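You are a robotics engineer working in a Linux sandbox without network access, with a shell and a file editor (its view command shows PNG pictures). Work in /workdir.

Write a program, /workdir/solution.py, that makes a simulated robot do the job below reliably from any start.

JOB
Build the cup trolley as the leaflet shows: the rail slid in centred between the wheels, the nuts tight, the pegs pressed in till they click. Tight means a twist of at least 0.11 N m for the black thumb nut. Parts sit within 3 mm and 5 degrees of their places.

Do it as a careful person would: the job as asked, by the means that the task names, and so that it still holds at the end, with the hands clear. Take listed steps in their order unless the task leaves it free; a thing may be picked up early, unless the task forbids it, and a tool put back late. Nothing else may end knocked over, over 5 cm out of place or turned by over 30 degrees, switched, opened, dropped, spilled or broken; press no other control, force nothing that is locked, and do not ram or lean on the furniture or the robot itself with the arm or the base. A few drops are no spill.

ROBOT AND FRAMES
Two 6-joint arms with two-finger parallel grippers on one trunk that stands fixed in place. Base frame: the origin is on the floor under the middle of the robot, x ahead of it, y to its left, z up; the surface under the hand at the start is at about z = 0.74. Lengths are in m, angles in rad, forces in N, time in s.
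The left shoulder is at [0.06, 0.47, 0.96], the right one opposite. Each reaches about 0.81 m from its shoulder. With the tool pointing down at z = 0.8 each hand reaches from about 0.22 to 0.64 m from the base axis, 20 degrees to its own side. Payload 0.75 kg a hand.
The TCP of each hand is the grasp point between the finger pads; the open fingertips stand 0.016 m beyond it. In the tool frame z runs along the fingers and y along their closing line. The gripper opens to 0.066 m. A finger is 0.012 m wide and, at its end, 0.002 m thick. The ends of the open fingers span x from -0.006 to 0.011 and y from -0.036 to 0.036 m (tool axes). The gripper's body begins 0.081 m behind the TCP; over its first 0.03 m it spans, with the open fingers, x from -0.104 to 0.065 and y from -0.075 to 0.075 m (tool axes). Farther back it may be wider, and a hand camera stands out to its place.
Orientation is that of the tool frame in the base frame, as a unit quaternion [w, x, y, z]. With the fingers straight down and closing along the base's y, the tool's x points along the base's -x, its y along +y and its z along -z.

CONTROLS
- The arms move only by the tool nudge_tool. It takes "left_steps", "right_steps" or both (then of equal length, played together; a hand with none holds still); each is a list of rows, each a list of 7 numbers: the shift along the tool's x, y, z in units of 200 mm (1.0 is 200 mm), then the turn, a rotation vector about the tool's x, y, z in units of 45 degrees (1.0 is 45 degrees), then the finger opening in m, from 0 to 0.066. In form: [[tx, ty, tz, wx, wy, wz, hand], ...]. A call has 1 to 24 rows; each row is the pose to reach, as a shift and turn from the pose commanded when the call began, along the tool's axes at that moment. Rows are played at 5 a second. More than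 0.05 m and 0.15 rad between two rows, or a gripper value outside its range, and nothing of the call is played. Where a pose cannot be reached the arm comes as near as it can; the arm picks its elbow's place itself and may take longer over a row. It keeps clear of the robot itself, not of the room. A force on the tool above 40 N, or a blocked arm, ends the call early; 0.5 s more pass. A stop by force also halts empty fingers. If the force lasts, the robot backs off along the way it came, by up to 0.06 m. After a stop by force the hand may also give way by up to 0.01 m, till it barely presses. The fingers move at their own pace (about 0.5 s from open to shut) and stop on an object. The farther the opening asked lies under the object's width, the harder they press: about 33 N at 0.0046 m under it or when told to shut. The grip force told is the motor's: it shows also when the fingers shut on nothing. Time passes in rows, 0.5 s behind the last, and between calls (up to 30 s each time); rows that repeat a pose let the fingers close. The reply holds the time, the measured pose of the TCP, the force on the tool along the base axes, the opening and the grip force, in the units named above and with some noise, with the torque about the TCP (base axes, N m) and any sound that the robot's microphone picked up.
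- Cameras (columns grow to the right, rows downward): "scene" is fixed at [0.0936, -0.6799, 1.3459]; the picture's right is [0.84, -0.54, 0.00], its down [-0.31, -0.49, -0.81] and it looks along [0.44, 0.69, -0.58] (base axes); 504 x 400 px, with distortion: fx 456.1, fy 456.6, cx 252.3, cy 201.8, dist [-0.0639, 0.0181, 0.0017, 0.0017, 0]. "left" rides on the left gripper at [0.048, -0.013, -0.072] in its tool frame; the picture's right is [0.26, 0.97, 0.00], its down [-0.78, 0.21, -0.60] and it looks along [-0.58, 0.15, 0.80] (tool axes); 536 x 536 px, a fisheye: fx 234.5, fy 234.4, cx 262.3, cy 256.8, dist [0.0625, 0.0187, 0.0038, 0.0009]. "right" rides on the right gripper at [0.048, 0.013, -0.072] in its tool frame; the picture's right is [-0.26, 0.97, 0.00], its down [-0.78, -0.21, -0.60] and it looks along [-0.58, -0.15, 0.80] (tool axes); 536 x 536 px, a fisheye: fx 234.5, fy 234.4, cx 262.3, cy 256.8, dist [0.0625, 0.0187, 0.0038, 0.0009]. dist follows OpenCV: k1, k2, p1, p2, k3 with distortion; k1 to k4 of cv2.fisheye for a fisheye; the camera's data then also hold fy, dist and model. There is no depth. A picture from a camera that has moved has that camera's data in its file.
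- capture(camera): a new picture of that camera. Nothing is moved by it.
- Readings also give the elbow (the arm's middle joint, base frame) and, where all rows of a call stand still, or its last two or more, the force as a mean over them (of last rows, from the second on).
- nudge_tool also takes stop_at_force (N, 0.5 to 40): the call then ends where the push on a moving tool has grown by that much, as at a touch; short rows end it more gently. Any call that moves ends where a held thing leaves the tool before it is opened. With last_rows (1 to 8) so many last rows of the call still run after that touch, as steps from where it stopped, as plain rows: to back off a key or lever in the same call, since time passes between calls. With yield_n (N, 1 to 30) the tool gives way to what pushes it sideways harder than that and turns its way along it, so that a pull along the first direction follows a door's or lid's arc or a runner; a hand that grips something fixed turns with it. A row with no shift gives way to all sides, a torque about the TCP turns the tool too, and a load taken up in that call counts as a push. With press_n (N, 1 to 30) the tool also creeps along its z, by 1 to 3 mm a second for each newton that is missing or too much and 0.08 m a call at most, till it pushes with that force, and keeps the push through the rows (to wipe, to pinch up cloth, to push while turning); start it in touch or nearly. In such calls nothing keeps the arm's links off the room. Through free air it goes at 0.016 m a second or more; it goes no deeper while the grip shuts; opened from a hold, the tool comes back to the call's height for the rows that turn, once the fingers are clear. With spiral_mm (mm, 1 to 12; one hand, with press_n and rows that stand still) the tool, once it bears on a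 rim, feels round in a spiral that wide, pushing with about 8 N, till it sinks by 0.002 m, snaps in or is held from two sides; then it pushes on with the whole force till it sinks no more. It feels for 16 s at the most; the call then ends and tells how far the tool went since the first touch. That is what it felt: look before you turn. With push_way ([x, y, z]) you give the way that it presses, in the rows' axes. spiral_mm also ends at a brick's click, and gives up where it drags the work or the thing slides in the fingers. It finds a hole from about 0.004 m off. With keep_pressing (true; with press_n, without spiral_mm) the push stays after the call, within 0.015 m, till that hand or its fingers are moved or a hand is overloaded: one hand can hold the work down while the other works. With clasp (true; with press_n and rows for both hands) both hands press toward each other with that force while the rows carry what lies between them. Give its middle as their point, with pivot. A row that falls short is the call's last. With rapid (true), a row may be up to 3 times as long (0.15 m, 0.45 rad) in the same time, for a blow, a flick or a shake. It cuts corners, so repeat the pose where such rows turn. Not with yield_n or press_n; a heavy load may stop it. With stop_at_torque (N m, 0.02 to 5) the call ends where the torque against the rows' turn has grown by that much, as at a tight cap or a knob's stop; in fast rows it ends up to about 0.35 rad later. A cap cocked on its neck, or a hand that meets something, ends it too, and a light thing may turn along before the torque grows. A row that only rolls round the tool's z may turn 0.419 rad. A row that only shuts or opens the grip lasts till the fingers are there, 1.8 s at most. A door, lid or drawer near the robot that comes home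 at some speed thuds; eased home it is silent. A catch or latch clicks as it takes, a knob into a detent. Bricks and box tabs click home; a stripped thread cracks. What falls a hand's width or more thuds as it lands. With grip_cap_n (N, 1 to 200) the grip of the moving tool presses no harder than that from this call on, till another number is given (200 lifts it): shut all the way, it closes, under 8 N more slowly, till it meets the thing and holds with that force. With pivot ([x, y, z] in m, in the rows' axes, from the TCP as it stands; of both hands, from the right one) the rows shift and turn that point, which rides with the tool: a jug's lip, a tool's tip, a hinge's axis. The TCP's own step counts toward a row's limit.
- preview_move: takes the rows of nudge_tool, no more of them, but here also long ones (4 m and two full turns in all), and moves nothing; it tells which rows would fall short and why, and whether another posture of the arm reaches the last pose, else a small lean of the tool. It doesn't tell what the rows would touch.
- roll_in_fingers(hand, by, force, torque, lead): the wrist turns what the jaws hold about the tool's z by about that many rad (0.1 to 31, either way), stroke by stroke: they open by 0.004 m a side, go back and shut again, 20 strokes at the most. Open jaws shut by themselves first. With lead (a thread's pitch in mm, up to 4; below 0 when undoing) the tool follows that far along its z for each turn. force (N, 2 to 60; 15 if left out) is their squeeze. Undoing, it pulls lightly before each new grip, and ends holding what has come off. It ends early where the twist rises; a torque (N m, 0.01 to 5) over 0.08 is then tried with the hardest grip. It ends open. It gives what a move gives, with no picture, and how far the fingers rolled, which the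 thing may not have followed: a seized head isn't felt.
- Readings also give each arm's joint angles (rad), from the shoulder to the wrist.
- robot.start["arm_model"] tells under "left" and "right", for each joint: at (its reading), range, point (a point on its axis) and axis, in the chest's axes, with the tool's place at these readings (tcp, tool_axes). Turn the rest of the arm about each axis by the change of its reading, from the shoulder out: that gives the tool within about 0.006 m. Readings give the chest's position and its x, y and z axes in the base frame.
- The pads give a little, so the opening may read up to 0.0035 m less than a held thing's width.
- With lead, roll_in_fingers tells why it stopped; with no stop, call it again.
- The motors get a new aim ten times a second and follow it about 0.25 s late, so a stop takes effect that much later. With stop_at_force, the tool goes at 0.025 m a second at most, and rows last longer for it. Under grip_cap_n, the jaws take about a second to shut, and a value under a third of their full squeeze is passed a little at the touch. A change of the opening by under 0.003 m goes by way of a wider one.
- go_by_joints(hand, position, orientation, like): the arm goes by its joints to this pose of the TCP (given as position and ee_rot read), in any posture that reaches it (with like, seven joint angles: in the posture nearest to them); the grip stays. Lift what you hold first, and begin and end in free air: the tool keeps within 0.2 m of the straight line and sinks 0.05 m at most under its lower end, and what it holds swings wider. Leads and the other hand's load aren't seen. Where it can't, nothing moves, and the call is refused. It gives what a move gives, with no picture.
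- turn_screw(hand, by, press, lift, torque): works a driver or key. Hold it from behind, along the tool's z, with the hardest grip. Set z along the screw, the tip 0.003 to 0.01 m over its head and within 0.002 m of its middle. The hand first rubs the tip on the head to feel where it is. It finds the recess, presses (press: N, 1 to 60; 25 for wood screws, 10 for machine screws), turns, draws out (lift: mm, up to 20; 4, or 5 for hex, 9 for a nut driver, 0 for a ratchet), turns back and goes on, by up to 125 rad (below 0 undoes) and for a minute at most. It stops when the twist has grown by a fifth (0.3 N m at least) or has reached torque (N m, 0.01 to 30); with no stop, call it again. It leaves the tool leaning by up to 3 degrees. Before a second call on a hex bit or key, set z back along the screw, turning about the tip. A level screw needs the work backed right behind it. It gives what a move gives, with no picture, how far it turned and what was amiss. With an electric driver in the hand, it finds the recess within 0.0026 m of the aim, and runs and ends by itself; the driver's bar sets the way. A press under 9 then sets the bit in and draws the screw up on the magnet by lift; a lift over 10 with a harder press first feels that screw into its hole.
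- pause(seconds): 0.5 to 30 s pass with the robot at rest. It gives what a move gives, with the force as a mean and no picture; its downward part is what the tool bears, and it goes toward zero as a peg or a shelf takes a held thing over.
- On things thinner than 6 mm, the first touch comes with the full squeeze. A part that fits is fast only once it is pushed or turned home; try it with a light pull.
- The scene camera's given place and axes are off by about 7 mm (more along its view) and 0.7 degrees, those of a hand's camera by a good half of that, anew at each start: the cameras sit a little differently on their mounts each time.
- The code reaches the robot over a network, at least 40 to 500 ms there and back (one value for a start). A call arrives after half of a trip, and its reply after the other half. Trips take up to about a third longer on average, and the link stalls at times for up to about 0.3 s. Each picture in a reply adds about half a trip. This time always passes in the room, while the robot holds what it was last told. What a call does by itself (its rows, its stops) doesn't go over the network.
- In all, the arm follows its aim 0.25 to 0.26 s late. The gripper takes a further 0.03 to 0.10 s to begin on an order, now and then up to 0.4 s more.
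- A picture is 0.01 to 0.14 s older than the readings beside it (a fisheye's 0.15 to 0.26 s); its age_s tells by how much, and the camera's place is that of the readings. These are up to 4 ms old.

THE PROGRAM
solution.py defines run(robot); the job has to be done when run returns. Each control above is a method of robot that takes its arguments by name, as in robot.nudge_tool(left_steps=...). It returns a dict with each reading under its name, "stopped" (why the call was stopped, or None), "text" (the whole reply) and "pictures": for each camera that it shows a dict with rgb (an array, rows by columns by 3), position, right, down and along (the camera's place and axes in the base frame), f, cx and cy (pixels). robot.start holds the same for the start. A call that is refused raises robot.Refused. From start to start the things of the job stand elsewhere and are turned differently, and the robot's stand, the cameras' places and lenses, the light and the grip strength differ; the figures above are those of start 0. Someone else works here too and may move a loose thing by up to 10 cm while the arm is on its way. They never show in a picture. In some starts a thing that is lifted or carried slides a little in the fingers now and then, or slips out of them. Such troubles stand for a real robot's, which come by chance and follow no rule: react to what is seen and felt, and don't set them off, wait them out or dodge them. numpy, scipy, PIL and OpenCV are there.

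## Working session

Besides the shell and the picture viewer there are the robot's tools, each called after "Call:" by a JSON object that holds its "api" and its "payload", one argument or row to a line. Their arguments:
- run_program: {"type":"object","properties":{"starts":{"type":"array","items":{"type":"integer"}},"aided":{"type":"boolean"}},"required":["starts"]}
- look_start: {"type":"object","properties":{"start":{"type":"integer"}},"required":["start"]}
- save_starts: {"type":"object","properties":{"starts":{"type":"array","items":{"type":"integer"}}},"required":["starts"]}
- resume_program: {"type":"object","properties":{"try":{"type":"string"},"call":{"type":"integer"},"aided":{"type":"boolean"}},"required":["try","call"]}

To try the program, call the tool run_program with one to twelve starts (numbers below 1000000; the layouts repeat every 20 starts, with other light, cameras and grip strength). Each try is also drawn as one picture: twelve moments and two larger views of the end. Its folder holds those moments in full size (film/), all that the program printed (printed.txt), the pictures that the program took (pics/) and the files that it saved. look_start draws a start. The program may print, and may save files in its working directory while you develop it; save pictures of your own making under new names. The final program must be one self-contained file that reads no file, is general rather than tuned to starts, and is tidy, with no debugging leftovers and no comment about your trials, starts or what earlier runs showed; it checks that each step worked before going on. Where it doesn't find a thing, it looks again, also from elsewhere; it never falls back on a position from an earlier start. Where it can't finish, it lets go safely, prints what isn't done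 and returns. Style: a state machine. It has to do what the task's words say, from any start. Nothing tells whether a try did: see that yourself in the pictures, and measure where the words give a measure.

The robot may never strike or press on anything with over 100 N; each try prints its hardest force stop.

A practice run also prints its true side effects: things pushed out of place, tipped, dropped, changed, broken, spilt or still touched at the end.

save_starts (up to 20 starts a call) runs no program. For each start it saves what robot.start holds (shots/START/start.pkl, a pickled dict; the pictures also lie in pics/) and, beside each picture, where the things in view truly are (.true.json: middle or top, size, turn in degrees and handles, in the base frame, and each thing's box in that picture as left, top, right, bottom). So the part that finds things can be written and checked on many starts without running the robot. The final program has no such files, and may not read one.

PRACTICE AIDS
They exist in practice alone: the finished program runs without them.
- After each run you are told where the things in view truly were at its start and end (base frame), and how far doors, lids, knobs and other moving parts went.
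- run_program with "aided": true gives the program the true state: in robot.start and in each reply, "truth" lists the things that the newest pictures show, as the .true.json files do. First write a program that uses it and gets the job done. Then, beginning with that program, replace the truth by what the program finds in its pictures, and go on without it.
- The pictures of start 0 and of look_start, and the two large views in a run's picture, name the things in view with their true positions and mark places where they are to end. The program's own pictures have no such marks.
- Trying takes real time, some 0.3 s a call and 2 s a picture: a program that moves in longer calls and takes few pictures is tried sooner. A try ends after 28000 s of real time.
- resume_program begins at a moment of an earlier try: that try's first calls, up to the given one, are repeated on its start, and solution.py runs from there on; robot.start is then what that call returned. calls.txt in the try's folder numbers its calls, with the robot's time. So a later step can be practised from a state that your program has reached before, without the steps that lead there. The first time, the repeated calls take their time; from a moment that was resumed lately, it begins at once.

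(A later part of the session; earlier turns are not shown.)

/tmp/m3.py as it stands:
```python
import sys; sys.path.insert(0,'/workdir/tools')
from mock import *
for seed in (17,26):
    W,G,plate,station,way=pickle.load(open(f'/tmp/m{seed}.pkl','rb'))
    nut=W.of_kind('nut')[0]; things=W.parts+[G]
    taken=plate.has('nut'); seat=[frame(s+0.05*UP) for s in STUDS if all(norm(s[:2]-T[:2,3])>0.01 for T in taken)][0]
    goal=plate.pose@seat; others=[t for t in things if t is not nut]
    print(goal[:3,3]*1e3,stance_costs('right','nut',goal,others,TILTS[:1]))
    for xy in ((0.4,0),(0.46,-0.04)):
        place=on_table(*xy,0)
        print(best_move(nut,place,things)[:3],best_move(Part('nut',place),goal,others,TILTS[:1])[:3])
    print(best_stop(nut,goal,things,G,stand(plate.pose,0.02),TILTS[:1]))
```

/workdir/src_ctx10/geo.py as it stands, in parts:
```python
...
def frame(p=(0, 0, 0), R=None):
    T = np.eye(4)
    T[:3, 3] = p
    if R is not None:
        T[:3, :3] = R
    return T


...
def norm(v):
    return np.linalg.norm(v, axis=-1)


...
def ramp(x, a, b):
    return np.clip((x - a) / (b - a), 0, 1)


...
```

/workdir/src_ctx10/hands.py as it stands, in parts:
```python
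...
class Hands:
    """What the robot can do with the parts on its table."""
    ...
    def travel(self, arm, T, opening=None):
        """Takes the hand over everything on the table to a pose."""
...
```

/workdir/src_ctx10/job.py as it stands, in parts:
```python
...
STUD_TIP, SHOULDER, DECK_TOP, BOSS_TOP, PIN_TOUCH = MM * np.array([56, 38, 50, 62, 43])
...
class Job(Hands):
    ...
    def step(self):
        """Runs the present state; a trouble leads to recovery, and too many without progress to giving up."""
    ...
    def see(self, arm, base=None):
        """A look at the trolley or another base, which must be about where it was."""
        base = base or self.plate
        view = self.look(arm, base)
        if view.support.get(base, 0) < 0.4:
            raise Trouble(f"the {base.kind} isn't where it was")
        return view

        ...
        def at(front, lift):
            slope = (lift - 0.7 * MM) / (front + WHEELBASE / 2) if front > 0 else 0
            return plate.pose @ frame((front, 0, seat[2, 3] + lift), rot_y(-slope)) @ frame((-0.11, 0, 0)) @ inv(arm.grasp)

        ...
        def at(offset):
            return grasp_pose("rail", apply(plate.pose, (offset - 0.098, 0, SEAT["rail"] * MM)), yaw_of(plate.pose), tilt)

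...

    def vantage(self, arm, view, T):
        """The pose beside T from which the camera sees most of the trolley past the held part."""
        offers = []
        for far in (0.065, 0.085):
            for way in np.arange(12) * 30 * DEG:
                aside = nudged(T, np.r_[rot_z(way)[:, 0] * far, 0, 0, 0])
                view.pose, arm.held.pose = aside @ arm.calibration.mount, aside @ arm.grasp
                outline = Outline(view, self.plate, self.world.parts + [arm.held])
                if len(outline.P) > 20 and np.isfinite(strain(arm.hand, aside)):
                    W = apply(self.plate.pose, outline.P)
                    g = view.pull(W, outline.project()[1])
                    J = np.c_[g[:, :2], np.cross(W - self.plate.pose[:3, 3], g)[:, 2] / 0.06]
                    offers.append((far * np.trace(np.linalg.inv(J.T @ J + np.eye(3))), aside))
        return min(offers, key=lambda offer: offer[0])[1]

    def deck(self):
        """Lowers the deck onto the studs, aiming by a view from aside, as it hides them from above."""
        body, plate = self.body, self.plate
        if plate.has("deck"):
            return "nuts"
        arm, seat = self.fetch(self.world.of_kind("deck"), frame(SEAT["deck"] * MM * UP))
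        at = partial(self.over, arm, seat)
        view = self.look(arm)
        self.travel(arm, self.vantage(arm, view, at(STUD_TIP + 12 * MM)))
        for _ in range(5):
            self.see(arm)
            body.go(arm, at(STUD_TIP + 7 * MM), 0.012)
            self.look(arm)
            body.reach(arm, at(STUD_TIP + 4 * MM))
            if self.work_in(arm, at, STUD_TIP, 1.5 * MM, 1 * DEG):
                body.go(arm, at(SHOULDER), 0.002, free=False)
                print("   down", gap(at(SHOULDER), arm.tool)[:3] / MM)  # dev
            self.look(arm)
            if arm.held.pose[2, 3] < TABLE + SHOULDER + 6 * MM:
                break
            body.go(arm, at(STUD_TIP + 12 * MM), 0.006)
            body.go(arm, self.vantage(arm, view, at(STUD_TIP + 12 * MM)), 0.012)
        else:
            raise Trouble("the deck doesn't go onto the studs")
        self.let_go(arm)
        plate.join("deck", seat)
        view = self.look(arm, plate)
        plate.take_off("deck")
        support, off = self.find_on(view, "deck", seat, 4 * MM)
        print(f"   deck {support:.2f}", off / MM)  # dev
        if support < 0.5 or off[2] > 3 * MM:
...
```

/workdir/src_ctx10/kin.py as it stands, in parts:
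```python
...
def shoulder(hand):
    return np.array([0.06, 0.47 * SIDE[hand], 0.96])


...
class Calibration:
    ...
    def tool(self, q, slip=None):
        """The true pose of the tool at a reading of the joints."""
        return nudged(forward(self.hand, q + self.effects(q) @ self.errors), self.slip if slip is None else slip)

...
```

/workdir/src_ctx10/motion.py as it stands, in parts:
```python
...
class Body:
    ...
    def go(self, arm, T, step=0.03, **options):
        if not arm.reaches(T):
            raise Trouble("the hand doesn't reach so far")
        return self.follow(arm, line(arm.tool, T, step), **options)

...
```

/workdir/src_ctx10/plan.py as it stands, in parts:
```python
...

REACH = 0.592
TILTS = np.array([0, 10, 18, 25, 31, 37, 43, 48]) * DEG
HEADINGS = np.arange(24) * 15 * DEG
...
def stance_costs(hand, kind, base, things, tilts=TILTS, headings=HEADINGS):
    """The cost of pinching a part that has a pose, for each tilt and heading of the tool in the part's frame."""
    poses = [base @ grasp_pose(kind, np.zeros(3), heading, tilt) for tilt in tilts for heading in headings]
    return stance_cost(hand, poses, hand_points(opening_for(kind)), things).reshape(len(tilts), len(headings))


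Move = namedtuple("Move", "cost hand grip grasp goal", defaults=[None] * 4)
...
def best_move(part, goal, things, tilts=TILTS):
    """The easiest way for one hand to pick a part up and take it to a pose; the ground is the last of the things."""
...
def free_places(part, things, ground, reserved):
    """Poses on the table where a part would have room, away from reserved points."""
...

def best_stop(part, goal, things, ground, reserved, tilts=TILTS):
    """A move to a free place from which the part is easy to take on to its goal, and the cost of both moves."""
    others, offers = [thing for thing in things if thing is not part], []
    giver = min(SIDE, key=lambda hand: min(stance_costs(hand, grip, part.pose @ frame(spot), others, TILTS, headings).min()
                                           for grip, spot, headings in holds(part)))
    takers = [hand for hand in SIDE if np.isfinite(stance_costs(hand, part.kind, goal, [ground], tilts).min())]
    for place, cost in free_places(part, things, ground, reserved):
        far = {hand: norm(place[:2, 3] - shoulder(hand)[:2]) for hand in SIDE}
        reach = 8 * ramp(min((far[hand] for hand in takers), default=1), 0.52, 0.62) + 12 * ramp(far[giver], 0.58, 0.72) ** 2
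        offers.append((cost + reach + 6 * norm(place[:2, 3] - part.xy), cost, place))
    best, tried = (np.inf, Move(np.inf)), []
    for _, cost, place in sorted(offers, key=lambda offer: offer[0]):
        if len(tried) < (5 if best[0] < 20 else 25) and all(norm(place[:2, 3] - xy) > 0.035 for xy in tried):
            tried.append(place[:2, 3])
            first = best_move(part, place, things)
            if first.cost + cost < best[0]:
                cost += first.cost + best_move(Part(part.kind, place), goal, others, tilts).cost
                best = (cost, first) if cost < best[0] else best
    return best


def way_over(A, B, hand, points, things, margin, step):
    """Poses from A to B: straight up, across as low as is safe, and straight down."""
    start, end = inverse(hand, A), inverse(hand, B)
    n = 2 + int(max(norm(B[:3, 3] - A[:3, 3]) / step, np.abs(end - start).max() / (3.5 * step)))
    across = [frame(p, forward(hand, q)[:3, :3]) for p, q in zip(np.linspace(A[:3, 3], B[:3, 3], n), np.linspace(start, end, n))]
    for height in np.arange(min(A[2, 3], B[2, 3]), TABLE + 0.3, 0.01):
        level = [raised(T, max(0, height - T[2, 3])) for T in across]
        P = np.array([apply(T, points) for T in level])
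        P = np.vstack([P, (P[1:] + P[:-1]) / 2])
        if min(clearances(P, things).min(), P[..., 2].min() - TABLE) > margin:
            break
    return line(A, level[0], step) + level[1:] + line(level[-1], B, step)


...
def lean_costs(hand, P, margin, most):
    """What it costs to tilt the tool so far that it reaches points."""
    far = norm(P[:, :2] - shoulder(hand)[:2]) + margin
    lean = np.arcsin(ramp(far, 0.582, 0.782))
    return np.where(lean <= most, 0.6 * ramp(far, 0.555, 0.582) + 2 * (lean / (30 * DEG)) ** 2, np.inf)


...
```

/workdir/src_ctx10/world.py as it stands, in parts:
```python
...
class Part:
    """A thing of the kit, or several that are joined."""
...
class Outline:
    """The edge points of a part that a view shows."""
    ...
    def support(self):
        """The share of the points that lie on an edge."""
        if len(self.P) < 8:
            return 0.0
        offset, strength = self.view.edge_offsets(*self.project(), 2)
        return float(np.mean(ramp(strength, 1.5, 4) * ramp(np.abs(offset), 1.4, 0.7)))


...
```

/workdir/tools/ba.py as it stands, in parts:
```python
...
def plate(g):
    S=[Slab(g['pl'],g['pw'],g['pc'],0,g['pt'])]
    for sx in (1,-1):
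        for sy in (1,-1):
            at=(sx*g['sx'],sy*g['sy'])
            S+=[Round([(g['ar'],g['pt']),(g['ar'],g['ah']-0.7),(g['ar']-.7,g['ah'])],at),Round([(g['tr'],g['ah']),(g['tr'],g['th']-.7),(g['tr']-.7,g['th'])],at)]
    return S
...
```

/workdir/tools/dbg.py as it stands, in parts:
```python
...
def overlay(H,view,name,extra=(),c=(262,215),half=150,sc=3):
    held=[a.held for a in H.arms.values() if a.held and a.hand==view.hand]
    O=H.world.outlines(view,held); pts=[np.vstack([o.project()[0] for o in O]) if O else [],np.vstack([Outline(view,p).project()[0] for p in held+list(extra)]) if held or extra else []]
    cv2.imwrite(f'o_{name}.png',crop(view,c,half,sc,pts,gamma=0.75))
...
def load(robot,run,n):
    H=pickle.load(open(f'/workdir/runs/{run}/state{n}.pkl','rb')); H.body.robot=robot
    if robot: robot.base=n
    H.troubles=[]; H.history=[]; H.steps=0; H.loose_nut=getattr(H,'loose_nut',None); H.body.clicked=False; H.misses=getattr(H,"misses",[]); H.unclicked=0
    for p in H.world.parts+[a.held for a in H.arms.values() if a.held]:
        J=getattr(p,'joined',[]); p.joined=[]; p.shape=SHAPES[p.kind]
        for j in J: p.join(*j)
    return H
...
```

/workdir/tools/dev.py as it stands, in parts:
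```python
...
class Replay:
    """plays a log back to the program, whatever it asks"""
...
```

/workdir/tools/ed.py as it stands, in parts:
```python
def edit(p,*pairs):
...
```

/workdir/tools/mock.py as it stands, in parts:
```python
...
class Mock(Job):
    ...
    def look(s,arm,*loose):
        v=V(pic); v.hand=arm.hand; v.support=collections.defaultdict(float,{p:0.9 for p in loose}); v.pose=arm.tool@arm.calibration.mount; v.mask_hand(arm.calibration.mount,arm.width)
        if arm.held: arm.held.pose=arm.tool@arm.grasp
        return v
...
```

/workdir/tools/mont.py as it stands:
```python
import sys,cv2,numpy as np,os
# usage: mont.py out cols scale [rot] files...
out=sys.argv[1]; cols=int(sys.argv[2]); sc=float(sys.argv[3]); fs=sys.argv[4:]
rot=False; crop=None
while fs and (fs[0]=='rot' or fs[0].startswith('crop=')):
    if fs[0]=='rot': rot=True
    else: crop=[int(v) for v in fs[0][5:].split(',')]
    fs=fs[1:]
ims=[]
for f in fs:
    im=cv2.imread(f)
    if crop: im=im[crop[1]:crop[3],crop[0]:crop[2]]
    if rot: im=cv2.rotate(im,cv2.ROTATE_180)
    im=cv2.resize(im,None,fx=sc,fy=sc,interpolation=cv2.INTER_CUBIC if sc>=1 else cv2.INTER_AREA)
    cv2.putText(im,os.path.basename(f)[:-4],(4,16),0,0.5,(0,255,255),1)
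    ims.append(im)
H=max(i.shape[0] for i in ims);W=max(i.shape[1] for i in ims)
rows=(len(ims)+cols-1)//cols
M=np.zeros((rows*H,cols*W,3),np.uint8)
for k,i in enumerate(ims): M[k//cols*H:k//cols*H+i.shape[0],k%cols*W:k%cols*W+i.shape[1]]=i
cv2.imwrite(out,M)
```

```bash
cd /workdir; export PYTHONPATH=$PYTHONPATH:/workdir/tools OMP_NUM_THREADS=1 OPENBLAS_NUM_THREADS=1; mkdir -p /tmp/rp; cd /tmp/rp; cat > /tmp/r1.py <<'E'
from dbg import *
import dbg
r=Replay('033_start112',217); H=load(r,'033_start112',217); r.base=0
l=Hands.look
def lk(self,arm,*loose):
    e0=arm.calibration.errors.copy(); v=l(self,arm,*loose)
    print('      slip',np.r_[v.slip[:3]/MM,v.slip[3:]/DEG*10],'derr',(arm.calibration.errors-e0)/DEG*10,[(p.kind,round(s,2),len(Outline(v,p,self.world.parts+([arm.held] if arm.held else [])).P)) for p,s in v.support.items()],'plate',self.plate.xy*1e3, 'tool',arm.tool[:3,3]*1e3)
    if r.n in (228,230,260): overlay(self,v,f'f{r.n}',c=(268,268),half=268,sc=1.7)
    return v
Hands.look=lk
try: H.step()
except Replay.End as e: print(e)
E
python3 /tmp/r1.py; python3 /workdir/tools/mont.py /workdir/v/a.png 2 1 o_f228.png o_f230.png
```

```text
 take deck [513.7 173.5] left cost 0.2 tilt 0 head -42
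 L221 l deck 0.78 [-1.7 -0.8  0.1]
      slip [ 0.   0.2 -0.3 -0.6  0.4 -0. ] derr [ 0.3  0.5 -0.1 -0.4  0.   0.4  0.3 -1.6] [('nut', 1.0, 12), ('deck', 0.78, 432)] plate [309.2  19.4] tool [514.2 170.7 806.1]
   at [ 0.   0.8 -0.8]
 L224 l deck 0.78 [ 0.2 -0.2 -0.1]
      slip [-0.   0.  -0.3 -0.4  0.4  0. ] derr [ 0.1  0.2 -0.1 -0.2  0.   0.1  0.1 -0.9] [('deck', 0.78, 465)] plate [309.2  19.4] tool [513.1 169.3 768.1]
 L226 l held 0.79 [ 0.  -0.   0.1 -0.1 -0.   0. ] w39.5 T plate[310,19,28]y124t0 rail[310,19,28]y-56t0 deck[512,173,57]y-90t0
      slip [ 1.1 -0.4  1.8 -3.1  3.2 -1.8] derr [ 0.4  0.  -1.4 -1.4  1.5  1.3 -0.4 -0.6] [('nut', 1.0, 14), ('plate', 0.82, 14)] plate [309.2  19.6] tool [515.  168.7 815.5]
 L228 l plate 0.87 [3.9 1.7 0. ] held 0.79 [-0.   0.1 -0.   0.   0.1 -0. ] w39.5 T plate[310,19,28]y124t0 rail[310,19,28]y-56t0 deck[366,53,77]y-56t1
      slip [ 0.8  0.7 -1.9 -2.4 -3.   2.8] derr [ 1.2 -0.3  1.3 -0.2 -2.2 -1.  -0.   1. ] [('nut', 0.98, 39), ('holder', 0.94, 45), ('plate', 0.87, 315)] plate [313.2  21.2] tool [370.6  52.9 833.1]
 L230 l held 0.80 [-0. -0. -0.  0.  0. -0.] w39.5 T plate[310,19,28]y124t0 rail[310,19,28]y-56t0 deck[311,18,75]y-56t0
      slip [-1.2  0.  -0.2  0.2  0.7 -0.9] derr [-0.4 -0.2  0.7 -0.1 -0.4 -0.1  0.  -0.5] [('nut', 0.91, 32), ('holder', 0.91, 62), ('peg', 0.94, 32)] plate [313.5  21.3] tool [312.9  17.6 832.8]
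   sunk -1.1 [0.4 0.2]
   sunk -0.9 [ 1.7 -3.6]
   sunk -0.9 [-0.9  0.4]
 L236 l held 0.79 [ 0.2 -0.  -0.3  0.1  0.4  1.2] w39.1 T plate[310,19,28]y124t0 rail[310,19,28]y-56t0 deck[314,20,68]y-57t0
      slip [-0.8 -0.1 -0.1  0.3  1.2 -0.5] derr [-0.2 -0.1  0.2 -0.1 -0.1 -0.   0.  -0.6] [('nut', 0.92, 29), ('holder', 0.98, 59), ('peg', 0.94, 24)] plate [313.7  21.4] tool [315.6  19.2 825.5]
 L239 l plate 0.86 [0.1 0.4 0.1] held 0.79 [-0.   0.1  0.1  0.1 -0.1 -0. ] w39.1 T plate[310,19,28]y124t0 rail[310,19,28]y-56t0 deck[370,53,79]y-56t1
      slip [ 1.7  1.  -1.9 -1.4 -4.2  3.5] derr [ 0.3  0.1  0.5  0.4 -1.1 -0.5 -0.1  0.3] [('nut', 0.97, 39), ('holder', 0.93, 40), ('plate', 0.86, 298)] plate [313.8  21.8] tool [375.   52.9 833.9]
 L241 l held 0.79 [ 0.  -0.1 -0.1 -0.   0.   0. ] w39.1 T plate[310,19,28]y124t0 rail[310,19,28]y-56t0 deck[311,19,76]y-56t0
      slip [-1.1 -0.  -0.2  0.2 -0.1 -1.2] derr [-0.2 -0.2  0.6  0.1 -0.5 -0.1  0.  -0.1] [('nut', 0.89, 32), ('holder', 0.96, 61), ('peg', 0.93, 34)] plate [314.   21.8] tool [313.2  18.4 832.8]
   sunk -0.6 [-0.9 -0.6]
   sunk -0.4 [ 1.9 -2.1]
   sunk -0.1 [-0.9 -2. ]
 L246 l held 0.79 [ 0.1  0.  -0.7 -0.1  0.5  1. ] w39.1 T plate[310,19,28]y124t0 rail[310,19,28]y-56t0 deck[314,18,68]y-58t0
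      slip [-0.3  0.7 -1.  -0.  -0.7  0.5] derr [-0.   0.3 -0.2  0.   0.3 -0.2  0.  -1. ] [('nut', 0.38, 22), ('holder', 1.0, 53), ('peg', 0.99, 19), ('plate', 0.35, 29)] plate [313.7  21.1] tool [316.4  18.3 823.5]
 L249 l plate 0.90 [ 0.4 -0.  -0.4] held 0.81 [-0.   0.2  0.1  0.1 -0.1  0. ] w39.1 T plate[310,19,28]y124t0 rail[310,19,28]y-56t0 deck[370,53,79]y-56t0
      slip [ 1.7  0.8 -1.1 -2.3 -3.8  2.2] derr [ 0.2 -0.2  0.4  0.4 -1.  -0.3 -0.   0.1] [('nut', 0.99, 39), ('holder', 0.94, 41), ('plate', 0.9, 293)] plate [314.1  21. ] tool [375.   52.9 834.3]
 L251 l held 0.79 [ 0.  -0.1 -0.1 -0.1  0.  -0. ] w39.1 T plate[310,19,28]y124t0 rail[310,19,28]y-56t0 deck[312,19,75]y-56t0
      slip [-1.  -0.6 -0.2 -0.   0.  -2.4] derr [-0.2 -0.1  0.3  0.1 -0.4  0.1 -0.  -0. ] [('nut', 0.92, 33), ('holder', 0.97, 62), ('peg', 0.94, 32)] plate [314.3  21.1] tool [314.2  18.1 831.2]
   sunk -0.4 [-0.9 -0.4]
   sunk -0.5 [ 1.2 -3.9]
   sunk -0.7 [0.6 1.4]
 L257 l held 0.79 [-0.  -0.   0.   0.1  0.1  2.3] w39.1 T plate[310,19,28]y124t0 rail[310,19,28]y-56t0 deck[316,21,68]y-58t0
      slip [-1.  -0.2  0.1  0.3  0.5 -1.7] derr [-0.2 -0.1  0.3  0.  -0.2  0.   0.  -0.3] [('nut', 0.95, 34), ('holder', 0.99, 60), ('peg', 0.93, 26)] plate [314.4  21.1] tool [317.4  20.8 824.5]
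 L260 l plate 0.87 [-4.3 -1.1 -0. ] held 0.77 [-0.   0.   0.   0.  -0.1  0.1] w39.1 T plate[310,19,28]y124t0 rail[310,19,28]y-56t0 deck[381,21,80]y-56t0
      slip [-0.7 -0.3 -0.   0.4 -1.8 -0.8] derr [-0.5 -0.2  0.3  0.3 -0.3  0.  -0.  -0.4] [('nut', 0.93, 31), ('pad', 0.92, 20), ('plate', 0.87, 256)] plate [310.1  20. ] tool [382.9  19.6 835.6]
 L262 l held 0.79 [ 0. -0. -0.  0.  0.  0.] w39.1 T plate[310,19,28]y124t0 rail[310,19,28]y-56t0 deck[312,19,75]y-56t0
      slip [-0.6  0.3 -0.2  0.  -0.6 -1. ] derr [ 0.1 -0.2  0.6  0.1 -0.6 -0.4  0.   0.8] [('nut', 0.97, 32), ('holder', 0.99, 64), ('peg', 0.96, 36), ('peg', 1.0, 9), ('plate', 0.84, 28)] plate [309.8  20.2] tool [313.7  18.9 831.4]
   sunk 6.0 [-0.3  1.3]
   down [-0.2  0.9  0.3]
 L267 l held 0.76 [-0.1 -0.  -0.   0.1 -0.3  0.3] w39.1 T plate[310,19,28]y124t0 rail[310,19,28]y-56t0 deck[311,19,50]y-56t0
      slip [-0.5 -0.1 -0.3  0.6  0.7 -0.9] derr [-0.1  0.1 -0.1  0.   0.1  0.1 -0.  -1.4] [('nut', 0.82, 17), ('holder', 0.99, 48), ('peg', 0.98, 16), ('plate', 0.73, 96)] plate [309.8  20.1] tool [312.5  18.7 805.8]
 L270 l plate 0.70 [ 0.4  0.1 -0.2]
      slip [-0.7  0.4 -0.4  0.4 -1.1 -1.1] derr [-0.2 -0.1  0.4  0.2 -0.3 -0.1 -0.   0.7] [('nut', 0.99, 34), ('nut', 0.65, 8), ('holder', 0.99, 80), ('peg', 0.89, 61), ('peg', 0.78, 17), ('plate', 0.7, 446)] plate [310.2  20.2] tool [312.2  19.  846.7]
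   deck 0.79 [ 0.  0. -0.]
```

View /workdir/v/a.png

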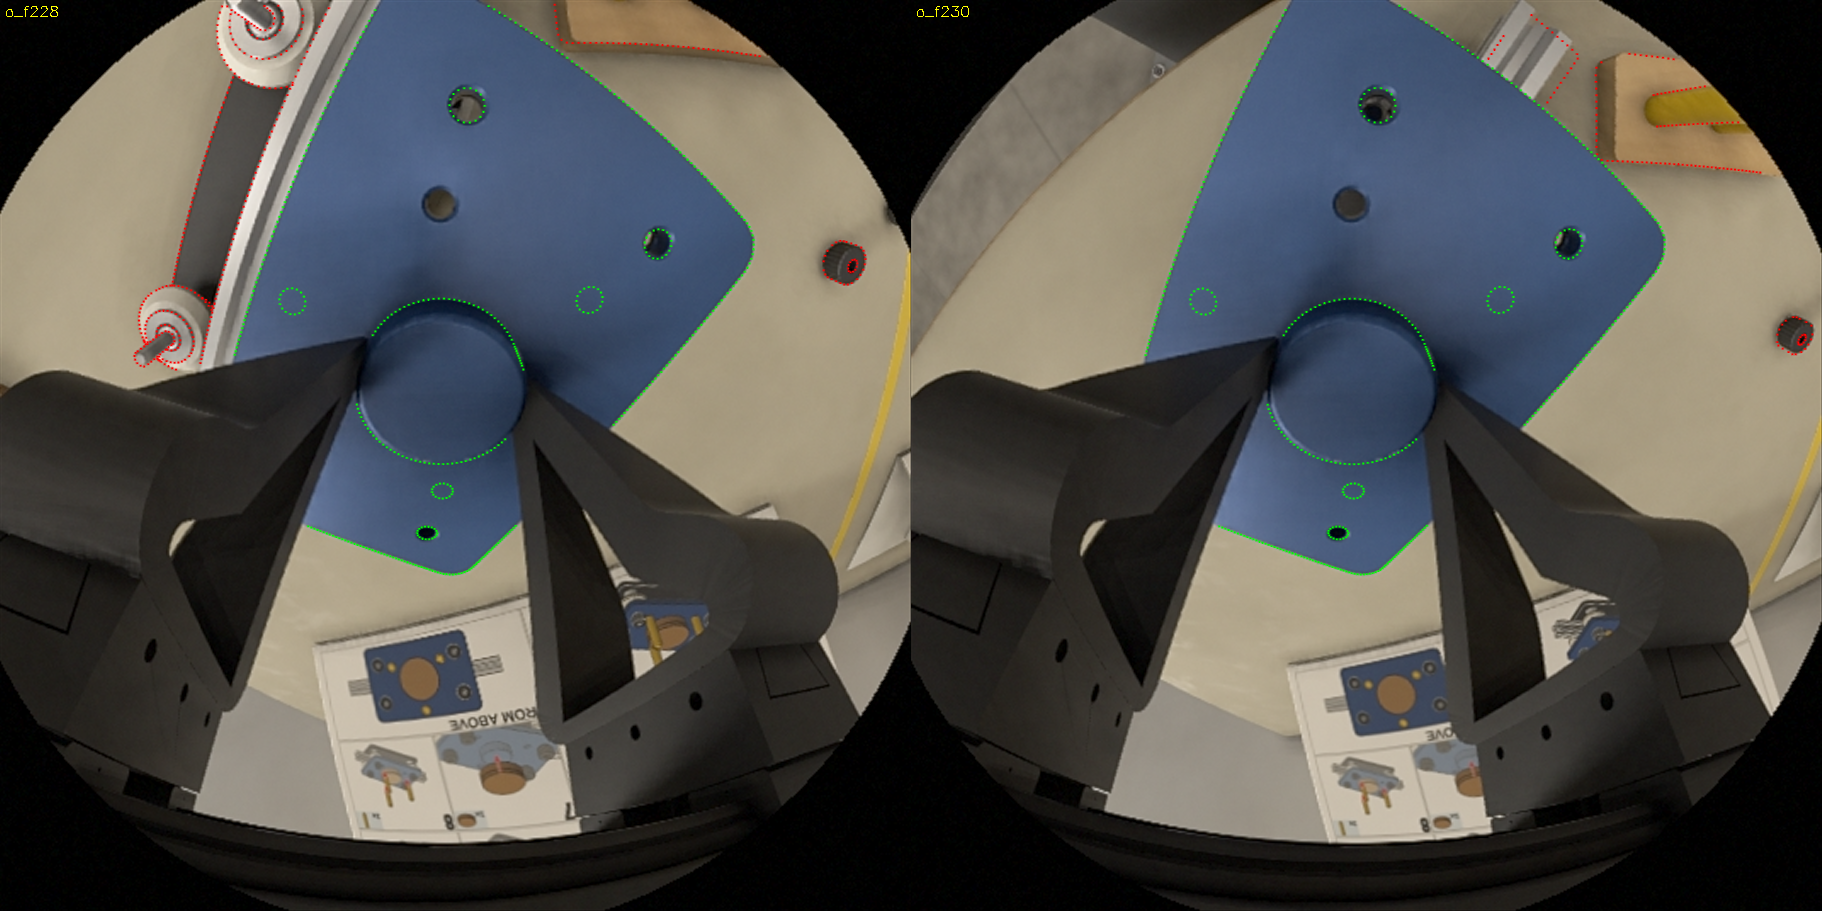

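```bash
cd /workdir; ls -d runs/0[23]* | wc -l; grep -H "left the tool\|slipped out\|properly in" runs/0[23]*/log.txt | cut -c1-170; cat tools/dropper.py
```

```text
61
runs/024_start22/log.txt:   nut 0.85 [-0.1 -0.1  1.4] [-1.6  0.3 -2.7] STOPPED 735 stopped in row 5 (left hand): the held thing left the tool; the commanded pose is now t
runs/024_start24/log.txt:spacers: the spacer isn't properly in the fingers
runs/024_start24/log.txt:spacers: the spacer isn't properly in the fingers
runs/024_start25/log.txt:STOPPED 392 stopped in row 13 (left hand): the held thing left the tool; the commanded pose is now the measured one
runs/031_start63/log.txt:STOPPED 276 stopped in row 7 (left hand): the held thing left the tool; the commanded pose is now the measured one
runs/031_start63/log.txt:deck: the deck slipped out of the fingers
runs/033_start110/log.txt:STOPPED 162 stopped in row 8 (right hand): the held thing left the tool; the commanded pose is now the measured one
runs/033_start110/log.txt:wheels: the wheel slipped out of the fingers
import sys; sys.path.insert(0,'/workdir/tools')
from dbg import *
import hands, job
def rig(H,kinds,seed,p=1.0):
    rng=np.random.default_rng(seed); done={}
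    def due(arm):
        k=arm.held and arm.held.kind
        return k in kinds and H.state.startswith(k) and done.get((k,len(H.plate.has(k))),0)<1
    def drop(arm):
        k=arm.held.kind; done[(k,len(H.plate.has(k)))]=1
        print('DROP',k,apply(inv(H.plate.pose),(arm.tool@arm.grasp)[:3,3])/MM); H.body.grip(arm,arm.width+0.008,3); H.body.grip(arm,0,2); H.history=[]
        raise Trouble('dropped')
    tr0=Hands.travel
    def travel(self,arm,T,opening=None):
        if not due(arm): return tr0(self,arm,T,opening)
        f0=Body.follow
        def follow(b,a,way,**kw):
            Body.follow=f0; d=np.array([norm(W[:2,3]-way[-1][:2,3]) for W in way]); want=rng.choice([0,0,0.015,0.03,0.06])
            if want: k=int(np.argmax(d<want)); W=way[k]; way=way[:k]+[nudged(W,np.r_[rng.normal(0,0.004,2),0,0,0,0])]
            f0(b,a,way)
            if not want and a.held.kind!='deck': H.align(a,lambda:T)
            drop(a)
        Body.follow=follow
        try: tr0(self,arm,T,opening)
        finally: Body.follow=f0
    Hands.travel=travel
    h0=job.hunt
    def hunt(views,part,others):
        pickle.dump(([(v.rgb.astype(np.uint8),v.pose,v.clear,v.focal,v.centre,v.dist) for v in views],part.kind,part.pose,[(o.kind,o.pose,o.joined) for o in others],H.body.robot.truth),open(f'hunt{H.body.robot.n}.pkl','wb'))
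        s=h0(views,part,others); t=[t for t in H.body.robot.truth if NAME.get(t['name'])==part.kind]
        print('   truth',[(apply(inv(H.plate.pose),t['centre'])/MM).round().tolist()+[t['tilt']] for t in t if norm(np.array(t['centre'][:2])-H.plate.xy)<0.2])
        cv2.imwrite(f'h_{H.body.robot.n}.png',np.hstack([crop(v,v.pixels(part.pose[:3,3]),110,1.8,[Outline(v,part).project()[0]],gamma=0.75) for v in views])); return s
    job.hunt=hunt
def run(robot):
    robot=Tap(robot); H=Job(robot); s=int(os.getcwd().split('start')[-1])
    play(H,'spacers',20,5)
    if s%2==0: rig(H,('spacer','wheel','rail'),s); play(H,'deck',70,5)
    else:
        rig(H,('deck','nut','pad'),s); H.state='deck'
        t0=Job.tighten
        def tighten(self):
            if not self.loose_nut: return 'nuts'
            arm=self.loose_nut[0]; self.body.grip(arm,0.029); self.body.lift(arm,0.04); self.loose_nut=None; self.troubles=[]; return 'nuts'
        Job.tighten=tighten; Job.centre_rail=lambda self:'pad' if len(self.plate.has('nut'))==4 else 'deck'
        sv=Job.survey
        def survey(self):
            r=sv(self); return 'deck' if r=='set_plate' else r
        Job.survey=survey
        play(H,'pegs',70,5)
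```

```bash
cd /workdir; cat src/geo.py src/det.py
```

```text
import gc
from collections import namedtuple
from contextlib import suppress
from functools import partial

import cv2
import numpy as np
from scipy.linalg import block_diag
from scipy.spatial import cKDTree
from scipy.spatial.transform import Rotation

MM = 1e-3
DEG = np.pi / 180
UP = np.array([0.0, 0.0, 1.0])
TABLE = 0.74


# ---------------------------------------------------------------- geometry

def spin(v):
    return cv2.Rodrigues(np.asarray(v, float))[0]


def turn_of(R):
    return Rotation.from_matrix(R).as_rotvec()


def rot_z(a):
    c, s = np.cos(a), np.sin(a)
    return np.array([[c, -s, 0], [s, c, 0], [0, 0, 1]])


def rot_y(a):
    c, s = np.cos(a), np.sin(a)
    return np.array([[c, 0, s], [0, 1, 0], [-s, 0, c]])


def frame(p=(0, 0, 0), R=None):
    T = np.eye(4)
    T[:3, 3] = p
    if R is not None:
        T[:3, :3] = R
    return T


def moved(x):
    """The motion by a shift and a rotation vector."""
    return frame(x[:3], spin(x[3:]))


def nudged(T, x):
    """A pose shifted, and turned about its own origin, in its parent's axes."""
    return frame(T[:3, 3] + x[:3], spin(x[3:]) @ T[:3, :3])


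def gap(A, B):
    """The shift and turn that take pose A to pose B, in their parent's axes."""
    return np.r_[B[:3, 3] - A[:3, 3], turn_of(B[:3, :3] @ A[:3, :3].T)]


def raised(T, dz):
    return frame(T[:3, 3] + dz * UP, T[:3, :3])


def on_table(x, y, yaw=0.0):
    return frame((x, y, TABLE), rot_z(yaw))


def yaw_of(T):
    return np.arctan2(T[1, 0], T[0, 0])


def inv(T):
    return frame(-T[:3, :3].T @ T[:3, 3], T[:3, :3].T)


def apply(T, P):
    return np.asarray(P) @ T[:3, :3].T + T[:3, 3]


def norm(v):
    return np.linalg.norm(v, axis=-1)


def unit(v):
    return v / np.maximum(norm(v), 1e-12)[..., None]


def wrapped(a, period=2 * np.pi):
    return (a + period / 2) % period - period / 2


def ramp(x, a, b):
    return np.clip((x - a) / (b - a), 0, 1)


def segment(p, q, n):
    """Points along a straight edge, and its direction at each."""
    s = (np.arange(n)[:, None] + 0.5) / max(n, 1)
    return p + s * (q - p), np.tile(unit(q - p), (n, 1))


def between(p, d, low, high):
    """Where lines p + t d enter and leave a range."""
    d = np.where(np.abs(d) < 1e-9, 1e-9, d)
    a, b = (low - p) / d, (high - p) / d
    return np.minimum(a, b), np.maximum(a, b)


# ---------------------------------------------------------------- solids

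SKIN = 0.2 * MM


class Round:
    """A turned solid: (radius, height) pairs from the bottom up, and circles drawn on it, in mm."""

    def __init__(self, profile, rims=()):
        self.profile = np.array(profile, float).reshape(-1, 2) * MM
        self.rims = np.array(rims, float).reshape(-1, 2) * MM

    @staticmethod
    def ring(r, z, step):
        a = np.linspace(0, 2 * np.pi, max(12, int(2 * np.pi * r / step)), endpoint=False)
        out = np.c_[np.cos(a), np.sin(a), 0 * a]
        return r * out + z * UP, np.c_[-out[:, 1], out[:, 0], 0 * a], out

    def edges(self, eye, step):
        found = [self.ring(r, z, step)[:2] for r, z in self.rims]
        if not len(self.profile):
            return found
        chain = np.r_[[[0, self.profile[0, 1]]], self.profile, [[0, self.profile[-1, 1]]]]
        way = unit(np.diff(chain, axis=0))
        for k, (r, z) in enumerate(self.profile):
            P, T, out = self.ring(r, z, step)
            front = [np.sum((w[1] * out - w[0] * UP) * (eye - P), 1) > 0 for w in way[k:k + 2]]
            found.append((P[front[0] != front[1]], T[front[0] != front[1]]))
        for (r0, z0), (r1, z1) in zip(self.profile, self.profile[1:]):
            c = (r0 + (r1 - r0) * (eye[2] - z0) / max(z1 - z0, 1e-9)) / max(norm(eye[:2]), 1e-9)
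            n = int(np.hypot(r1 - r0, z1 - z0) / step)
            if abs(c) < 1 and n:
                for a in np.arctan2(eye[1], eye[0]) + np.array([1, -1]) * np.arccos(c):
                    out = np.array([np.cos(a), np.sin(a), 0])
                    found.append(segment(r0 * out + z0 * UP, r1 * out + z1 * UP, n))
        return found

    def hides(self, P, D, skin):
        hit = np.zeros(len(P), bool)
        nearest = -np.sum(P[:, :2] * D[:, :2], 1) / np.maximum(np.sum(D[:, :2] ** 2, 1), 1e-12)
        for (r0, z0), (r1, z1) in zip(self.profile, self.profile[1:]):
            if z1 - z0 < 2 * SKIN:
                continue
            t0, t1 = between(P[:, 2], D[:, 2], z0 + SKIN, z1 - SKIN)
            t0, t1 = np.maximum(t0, 0), np.minimum(t1, 1)
            for t in (t0, t1, np.clip(nearest, t0, np.maximum(t0, t1))):
                r = r0 + (r1 - r0) * ramp(P[:, 2] + t * D[:, 2], z0, z1)
                hit |= (t0 < t1) & (norm(P[:, :2] + t[:, None] * D[:, :2]) < r - skin)
        return hit

    def distance(self, P):
        """How far points lie beside or above the solid."""
        near = np.full(P.shape[:-1], np.inf)
        for (r0, z0), (r1, z1) in zip(self.profile, self.profile[1:]):
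            near = np.minimum(near, np.maximum(norm(P[..., :2]) - max(r0, r1), P[..., 2] - z1))
        return near


class Slab:
    """A plate with rounded corners, in mm."""

    def __init__(self, length, width, corner, bottom, top):
        self.half = np.array([length, width]) * MM / 2
        self.corner, self.z = corner * MM, (bottom * MM, top * MM)

    def edges(self, eye, step):
        inner = self.half - self.corner
        P, out = [], []
        for k, (sx, sy) in enumerate(((1, 1), (-1, 1), (-1, -1), (1, -1))):
            n = int(self.corner * np.pi / 2 / step)
            a = (k + (np.arange(n) + 0.5) / max(n, 1)) * np.pi / 2
            arc = np.c_[np.cos(a), np.sin(a)]
            side = np.array([-np.sin(k * np.pi / 2), np.cos(k * np.pi / 2)])
            p, q = inner * (sx, sy), inner * ((-sx, sy) if k % 2 == 0 else (sx, -sy))
            line = segment(p, q, int(norm(q - p) / step))[0]
            P += [p + self.corner * arc, line + self.corner * side]
            out += [arc, np.tile(side, (len(line), 1))]
        P, out = np.vstack(P), np.vstack(out)
        front = np.sum(out * (eye[:2] - P), 1) > 0
        T = np.c_[-out[:, 1], out[:, 0], 0 * front]
        found = []
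        for z, face in ((self.z[0], eye[2] < self.z[0]), (self.z[1], eye[2] > self.z[1])):
            keep = front != face
            found.append((np.c_[P[keep], np.full(keep.sum(), z)], T[keep]))
        return found

    def hides(self, P, D, skin):
        hit = np.zeros(len(P), bool)
        for cut in ((self.corner * 0.6, 0), (0, self.corner * 0.6)):
            high = np.r_[self.half - cut - skin, self.z[1] - SKIN]
            low = np.r_[cut - self.half + skin, self.z[0] + SKIN]
            t0, t1 = between(P, D, low, high)
            hit |= np.maximum(t0.max(1), 0) < np.minimum(t1.min(1), 1)
        return hit

    def distance(self, P):
        """How far points lie beside or above the solid."""
        beside = np.abs(P[..., :2]) - self.half
        return np.maximum(norm(np.maximum(beside, 0)) + np.minimum(beside.max(-1), 0), P[..., 2] - self.z[1])


class Shape:
    """Solids, each at its own place."""

    def __init__(self, *solids):
        self.solids = [s if isinstance(s, tuple) else (s, np.eye(4)) for s in solids]

    def joined(self, other, place):
        return Shape(*self.solids, *[(s, place @ T) for s, T in other.solids])

    def hides(self, P, eye, skin=SKIN):
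        hit = np.zeros(len(P), bool)
        for solid, T in self.solids:
            hit |= solid.hides(apply(inv(T), P), (eye - P) @ T[:3, :3], skin)
        return hit

    def distance(self, P):
        return np.min([solid.distance(apply(inv(T), P)) for solid, T in self.solids], 0)

    def contour(self, eye, step):
        """The edges that an eye sees, as points and tangents."""
        found = [(apply(T, P), D @ T[:3, :3].T) for solid, T in self.solids
                 for P, D in solid.edges(apply(inv(T), eye), step)]
        P, D = (np.vstack([edge[k] for edge in found]) for k in (0, 1))
        keep = ~self.hides(P, eye)
        return P[keep], D[keep]
from cam import *


# ---------------------------------------------------------------- finding parts by colour

BENCH = np.array([(0.16, -0.60), (0.80, 0.52)])
CELL = 2 * MM
LOOKS = {  # outline in mm, height of its widest face in mm, turns to try
    "nut": ((19.5, 19.5), 13, 0), "spacer": ((17, 17), 9, 0), "wheel": ((36, 36), 9, 0), "pad": ((56, 56), 16, 0),
    "deck": ((150, 102), 9, 24), "plate": ((150, 84), 9, 24), "rail": ((220, 20), 16, 48), "holder": ((100, 38), 13, 24)}


def bench_grid(low=BENCH[0], high=BENCH[1], cell=CELL):
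    return np.dstack(np.meshgrid(*[np.arange(a, b, cell) for a, b in zip(low, high)], indexing="ij"))


def at_height(xy, z):
    return np.concatenate([xy, np.full(xy.shape[:-1] + (1,), TABLE + z)], -1)


def colours(view):
    """Per pixel: lightness, warmth and yellowness, each measured from the bare table's."""
    L = np.log(cv2.GaussianBlur(view.rgb, (0, 0), 0.7) + 12)
    F = np.dstack([L[..., 1], L[..., 0] - L[..., 2], L[..., 1] - (L[..., 0] + L[..., 2]) / 2])
    px = view.pixels(at_height(bench_grid((0.28, -0.36), (0.62, 0.34), 8 * MM), 0))
    table = view.sample(F, px[view.shows(px)])
    base = np.median(table, 0)
    for _ in range(3):
        like = np.all(np.abs(table - base) < (0.8, 0.06, 0.025), 1)
        base = np.median(table[like], 0) if like.sum() > 20 else base
    small, clear = F[2::4, 2::4], view.clear[2::4, 2::4] > 0
    bare = (clear & np.all(np.abs(small - base) < (0.45, 0.05, 0.02), -1)).astype(np.float32)
    local = (cv2.GaussianBlur(small * bare[..., None], (0, 0), 9) + 0.01 * base) / (
        cv2.GaussianBlur(bare, (0, 0), 9)[..., None] + 0.01)
    return F - cv2.resize(local.astype(np.float32), F.shape[1::-1])


def classes(colour):
    """How much colours look like each of the materials on the table."""
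    light, warm, yellow = np.moveaxis(colour, -1, 0)
    return dict(
        table=ramp(np.abs(warm + 0.005), 0.085, 0.045) * ramp(light, -1.2, -0.8),
        tape=ramp(yellow, 0.04, 0.1),
        grey=ramp(warm, -0.04, -0.09) * ramp(warm, -0.55, -0.4),
        dark=ramp(light, -0.22, -0.48) * ramp(warm, -0.02, -0.08) * ramp(warm, -0.55, -0.4),
        dim=ramp(light, 0.1, -0.3),
        light=ramp(light, -0.15, 0.1),
        blue=ramp(warm, -0.3, -0.5),
        wood=ramp(warm, 0.1, 0.25) * ramp(yellow, 0.12, 0.07) * ramp(yellow, -0.1, -0.04),
        yellow=ramp(warm, 0.2, 0.35) * ramp(yellow, 0.06, 0.12))


def band(size, yaw, inner, outer, cell):
    """A kernel over what lies between two margins round an outline (mm)."""
    step = cell / MM
    n = int(((max(size) if yaw is None else np.hypot(*size)) / 2 + outer) / step) + 1
    g = np.dstack(np.meshgrid(*[np.arange(-n, n + 1) * step] * 2, indexing="ij"))
    d = norm(g) - size[0] / 2 if yaw is None else np.max(np.abs(g @ rot_z(yaw)[:2, :2]) - np.array(size) / 2, -1)
    k = ramp(d, inner - step / 2, inner + step / 2) * ramp(d, outer + step / 2, outer - step / 2)
    return (k / k.sum()).astype(np.float32)


class Plan:
    """A view's colours laid out as maps of level planes over the table."""

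    def __init__(self, view, low=BENCH[0], high=BENCH[1]):
        self.view, self.xy, self.levels = view, bench_grid(low, high), {}

    def level(self, mm):
        if mm not in self.levels:
            view = self.view
            C = apply(inv(view.pose), at_height(self.xy, mm * MM)).astype(np.float32)
            px = view.lens(C)
            sharp = np.sum(C * C, -1) < 0.8 * (view.pose[2, 3] - TABLE)
            self.levels[mm] = dict(classes(view.sample(view.colours, px)), seen=1.0 * (view.shows(px) & sharp))
        return self.levels[mm]

    def tests(self, kind):
        """What a kind of part shows within and round its outline: (map, inner margin, outer margin)."""
        low, top = self.level(0), self.level(LOOKS[kind][1])
        bare = np.max([np.maximum(m["table"], m["tape"]) for m in (low, top)], 0)
        if kind == "nut":
            return [(top["dark"], -6, -2), (bare, 2.5, 7)]
        if kind == "spacer":
            return [(top["grey"] * (1 - 0.8 * top["dark"]), -3, -1), (bare, 3, 7)]
        if kind == "wheel":
            return [(top["grey"], -12, -4), (top["light"], -6, -2), (bare, 3, 7)]
        if kind == "pad":
            return [(top["wood"], -99, -2), (1 - top["wood"] * low["wood"], 2, 8), (bare, 3, 8)]
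        if kind == "deck":
            return [(top["blue"], -99, -2), (top["blue"], -10, -2), (1 - top["blue"] * low["blue"], 2, 8)]
        if kind == "plate":
            body = np.maximum(top["grey"] * (0.6 + 0.4 * top["dim"]), top["dark"])
            return [(body, -99, -2), (body, -8, -2), (bare, 3, 9)]
        if kind == "rail":
            return [(top["grey"] * (1 - 0.6 * top["dark"]), -99, -2), (bare, 2, 9)]
        return [(np.maximum(top["wood"], 0.9 * top["yellow"]), -99, -2), (bare, 3, 9)]

    def find(self, kind, least):
        """Places where a kind of part shows, as (score, pose), the best first."""
        size, height, turns = LOOKS[kind]
        skip = 2 if turns else 1

        def thinned(image):
            return cv2.blur(image.astype(np.float32), (2 * skip - 1,) * 2)[::skip, ::skip]

        seen = self.level(height)["seen"]
        tests = [(thinned(values * seen), inner, outer) for values, inner, outer in self.tests(kind)]
        seen, xy = thinned(seen), self.xy[::skip, ::skip]
        yaws = np.arange(turns) * np.pi / turns if turns else [None]
        scores = np.ones((len(yaws),) + seen.shape, np.float32)
        for score, yaw in zip(scores, yaws):
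            for values, inner, outer in tests:
                k = band(size, yaw, inner, outer, CELL * skip)
                mean, part = (cv2.filter2D(m, -1, k, borderType=cv2.BORDER_CONSTANT) for m in (values, seen))
                score *= mean / np.maximum(part, 0.7)
                if score.max() < 0.8 * least:
                    break
        score, found = scores.max(0), []
        while score.max() > least and len(found) < 12:
            at = np.unravel_index(score.argmax(), score.shape)
            away = norm(xy - xy[at])
            w = np.maximum(score - 0.85 * score[at], 0) * (away < 6 * MM * skip)
            x, y = np.tensordot(w, xy, 2) / w.sum()
            found.append((float(score[at]), on_table(x, y, yaws[scores[:, at[0], at[1]].argmax()] or 0.0)))
            score[away < 0.9 * max(size) * MM] = 0
        return found
```

```bash
cd /workdir; export PYTHONPATH=$PYTHONPATH:/workdir/tools OMP_NUM_THREADS=1 OPENBLAS_NUM_THREADS=1; cat > /tmp/e1.py <<'E'
from ed import edit
edit('src/plan.py',
(('def best_stop(','def way_over('),'''def best_stop(part, goal, things, ground, reserved, tilts=TILTS):
    """A move to a free place from which the part can be taken on to its goal, at worst by a second stop; before it, the cost."""
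    others, offers = [thing for thing in things if thing is not part], []
    givers = {hand: min(stance_costs(hand, grip, part.pose @ frame(spot), others, TILTS, headings).min()
                        for grip, spot, headings in holds(part)) for hand in SIDE}
    takers = [hand for hand in SIDE if np.isfinite(stance_costs(hand, part.kind, goal, [ground], tilts).min())]
    for place, cost in free_places(part, things, ground, reserved):
        far = {hand: norm(place[:2, 3] - shoulder(hand)[:2]) for hand in SIDE}
        give = [givers[hand] + 12 * ramp(far[hand], 0.58, 0.72) ** 2 for hand in SIDE if far[hand] < FARTHEST]
        take = [8 * ramp(far[hand], 0.52, 0.62) + DETOUR * (far[hand] > UPRIGHT + HAND * np.sin(tilts[-1]))
                for hand in takers if far[hand] < FARTHEST]
        if give and take:
            offers.append((cost + min(give) + min(take) + 6 * norm(place[:2, 3] - part.xy), cost, place))
    best, tried = (np.inf, Move(np.inf)), []
    for _, cost, place in sorted(offers, key=lambda offer: offer[0]):
        if len(tried) < (5 if best[0] < DETOUR else 25) and all(norm(place[:2, 3] - xy) > 0.035 for xy in tried):
            tried.append(place[:2, 3])
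            first = best_move(part, place, things)
            if first.cost + cost < best[0]:
                again = DETOUR + min(stance_costs(hand, part.kind, place, others).min() for hand in takers)
                cost += first.cost + min(again, best_move(Part(part.kind, place), goal, others, tilts).cost)
                best = (cost, first) if cost < best[0] else best
    return best


'''),
('REACH = 0.592\n','REACH, UPRIGHT, FARTHEST = 0.592, 0.582, 0.73  # from the shoulder: of the wrist, and of upright and of tilted fingers\nDETOUR = 20\n'),
('''    lean = np.arcsin(ramp(far, 0.582, 0.782))
    return np.where(lean <= most, 0.6 * ramp(far, 0.555, 0.582)''','''    lean = np.arcsin(ramp(far, UPRIGHT, UPRIGHT + HAND))
    return np.where(lean <= most, 0.6 * ramp(far, 0.555, UPRIGHT)'''))
edit('src/job.py',
('''    def vantage(self, arm, view, T):
        """The pose beside T from which the camera sees most of the trolley past the held part."""''','''    def vantages(self, arm, view, T):
        """Poses beside T, first those from which the camera sees most of the trolley past the held part."""'''),
('''                    offers.append((far * np.trace(np.linalg.inv(J.T @ J + np.eye(3))), aside))
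        return min(offers, key=lambda offer: offer[0])[1]
''','''                    load = 1 + 4 * ramp(norm(aside[:2, 3] - shoulder(arm.hand)[:2]), 0.595, 0.625)
                    offers.append((load * far * np.trace(np.linalg.inv(J.T @ J + np.eye(3))), aside))
        return [aside for _, aside in sorted(offers, key=lambda offer: offer[0])]
'''),
('''        self.travel(arm, self.vantage(arm, view, at(STUD_TIP + 12 * MM)))
        for _ in range(5):
            self.see(arm)
            body.go(arm, at(STUD_TIP + 7 * MM), 0.012)
            self.look(arm)
            body.reach''','''        for choice, check in ((0, True), (0, False), (3, True), (3, False), (6, True), (6, False)):
            self.travel(arm, self.vantages(arm, view, at(STUD_TIP + 12 * MM))[:choice + 1][-1])
            self.see(arm)
            body.go(arm, at(STUD_TIP + 7 * MM), 0.012)
            if check:
                self.look(arm)
            body.reach'''),
('''            body.go(arm, at(STUD_TIP + 12 * MM), 0.006)
            body.go(arm, self.vantage(arm, view, at(STUD_TIP + 12 * MM)), 0.012)
''','''            body.go(arm, at(STUD_TIP + 12 * MM), 0.006)
'''))
E
cat tools/ed.py; python3 /tmp/e1.py; python3 /tmp/m3.py | grep -v "^\[\|^(np.float64([0-9.]*), '"; pgrep -f mock.py
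```

```text
def edit(p,*pairs):
    p='/workdir/'+p; s=open(p).read()
    for a,b in pairs:
        if isinstance(a,tuple):
            i=s.index(a[0]); j=s.index(a[1],i) if a[1] else len(s); s=s[:i]+b+s[j:]
        else:
            assert s.count(a)==1,(p,a,s.count(a)); s=s.replace(a,b)
    open(p,'w').write(s)
(np.float64(6.424937399142489), Move(cost=np.float64(4.734929545727375), hand='right', grip='nut', grasp=array([[-0.5, -0.9,  0.2, -0. ],
       [-0.8,  0.5,  0.4, -0. ],
       [-0.4,  0. , -0.9,  0. ],
       [ 0. ,  0. ,  0. ,  1. ]]), goal=array([[ 0.9,  0.4,  0. ,  0.5],
       [-0.4,  0.9,  0. , -0.2],
       [ 0. ,  0. ,  1. ,  0.7],
       [ 0. ,  0. ,  0. ,  1. ]])))
(np.float64(5.587604948415109), Move(cost=np.float64(3.8939535872423154), hand='right', grip='nut', grasp=array([[-0. , -1. ,  0. , -0. ],
       [-0.9,  0. ,  0.4, -0. ],
       [-0.4,  0. , -0.9,  0. ],
       [ 0. ,  0. ,  0. ,  1. ]]), goal=array([[ 0.4,  0.9,  0. ,  0.5],
       [-0.9,  0.4,  0. , -0.2],
       [ 0. ,  0. ,  1. ,  0.7],
       [ 0. ,  0. ,  0. ,  1. ]])))
```

```bash
cd /workdir; export PYTHONPATH=$PYTHONPATH:/workdir/tools OMP_NUM_THREADS=1 OPENBLAS_NUM_THREADS=1; (python3 tools/mock.py 17 18; python3 tools/mock.py 37 38) > /tmp/a.txt & (python3 tools/mock.py 26 27; python3 tools/mock.py 20 21) > /tmp/b.txt; wait; cat /tmp/a.txt /tmp/b.txt; tail -14 mock/26.txt; grep -B3 -A3 "moved pad" mock/20.txt
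```

```text
17 OK takes 24 steps 41 cpu 36
37 OK takes 24 steps 44 cpu 35
     deck: HEAVY 0.621
26 OK takes 28 steps 49 cpu 70
     deck: HEAVY 0.624
20 FAIL takes 18 steps 58 cpu 46
     pad: no way to bring the pad
     pad: no way to bring the pad
     pad: no way to bring the pad
     pad: no way to bring the pad
     pad: no way to bring the pad
     pad: no way to bring the pad
     pad: no way to bring the pad
     not done: 1 x pad, 3 x peg
take wheel [ 512.7 -413. ] r wheel c0 t0
take wheel [ 625.2 -213.5] r wheel c2 t18
take rail [ 380.1 -322.9] r rail c1 t0
take deck [564.4 167.1] l deck c2 t18
take nut [420.3 177.2] l nut c3 t0
take nut [397.4 122.3] l nut c2 t0
take nut [416.1  75.9] r nut c4 t25
take nut [ 460. -240.] r nut c2 t0
take nut [460.7  95.6] r nut c10 t37
take nut [ 480. -200.] r nut c2 t0
take pad [360.1 199.9] l pad c4 t18
take peg [341.   47.3] r peg c2 t10
take peg [330.8  77.6] r peg c5 t10
take peg [320.6 108. ] l peg c4 t10
take nut [435.9 348.6] l nut c2 t0
take nut [300. 280.] l nut c2 t0
take nut [477.1 186.2] l nut c3 t0
moved pad [661.6  53.4]
pad: MOVED
pad: no way to bring the pad
pad: no way to bring the pad
```

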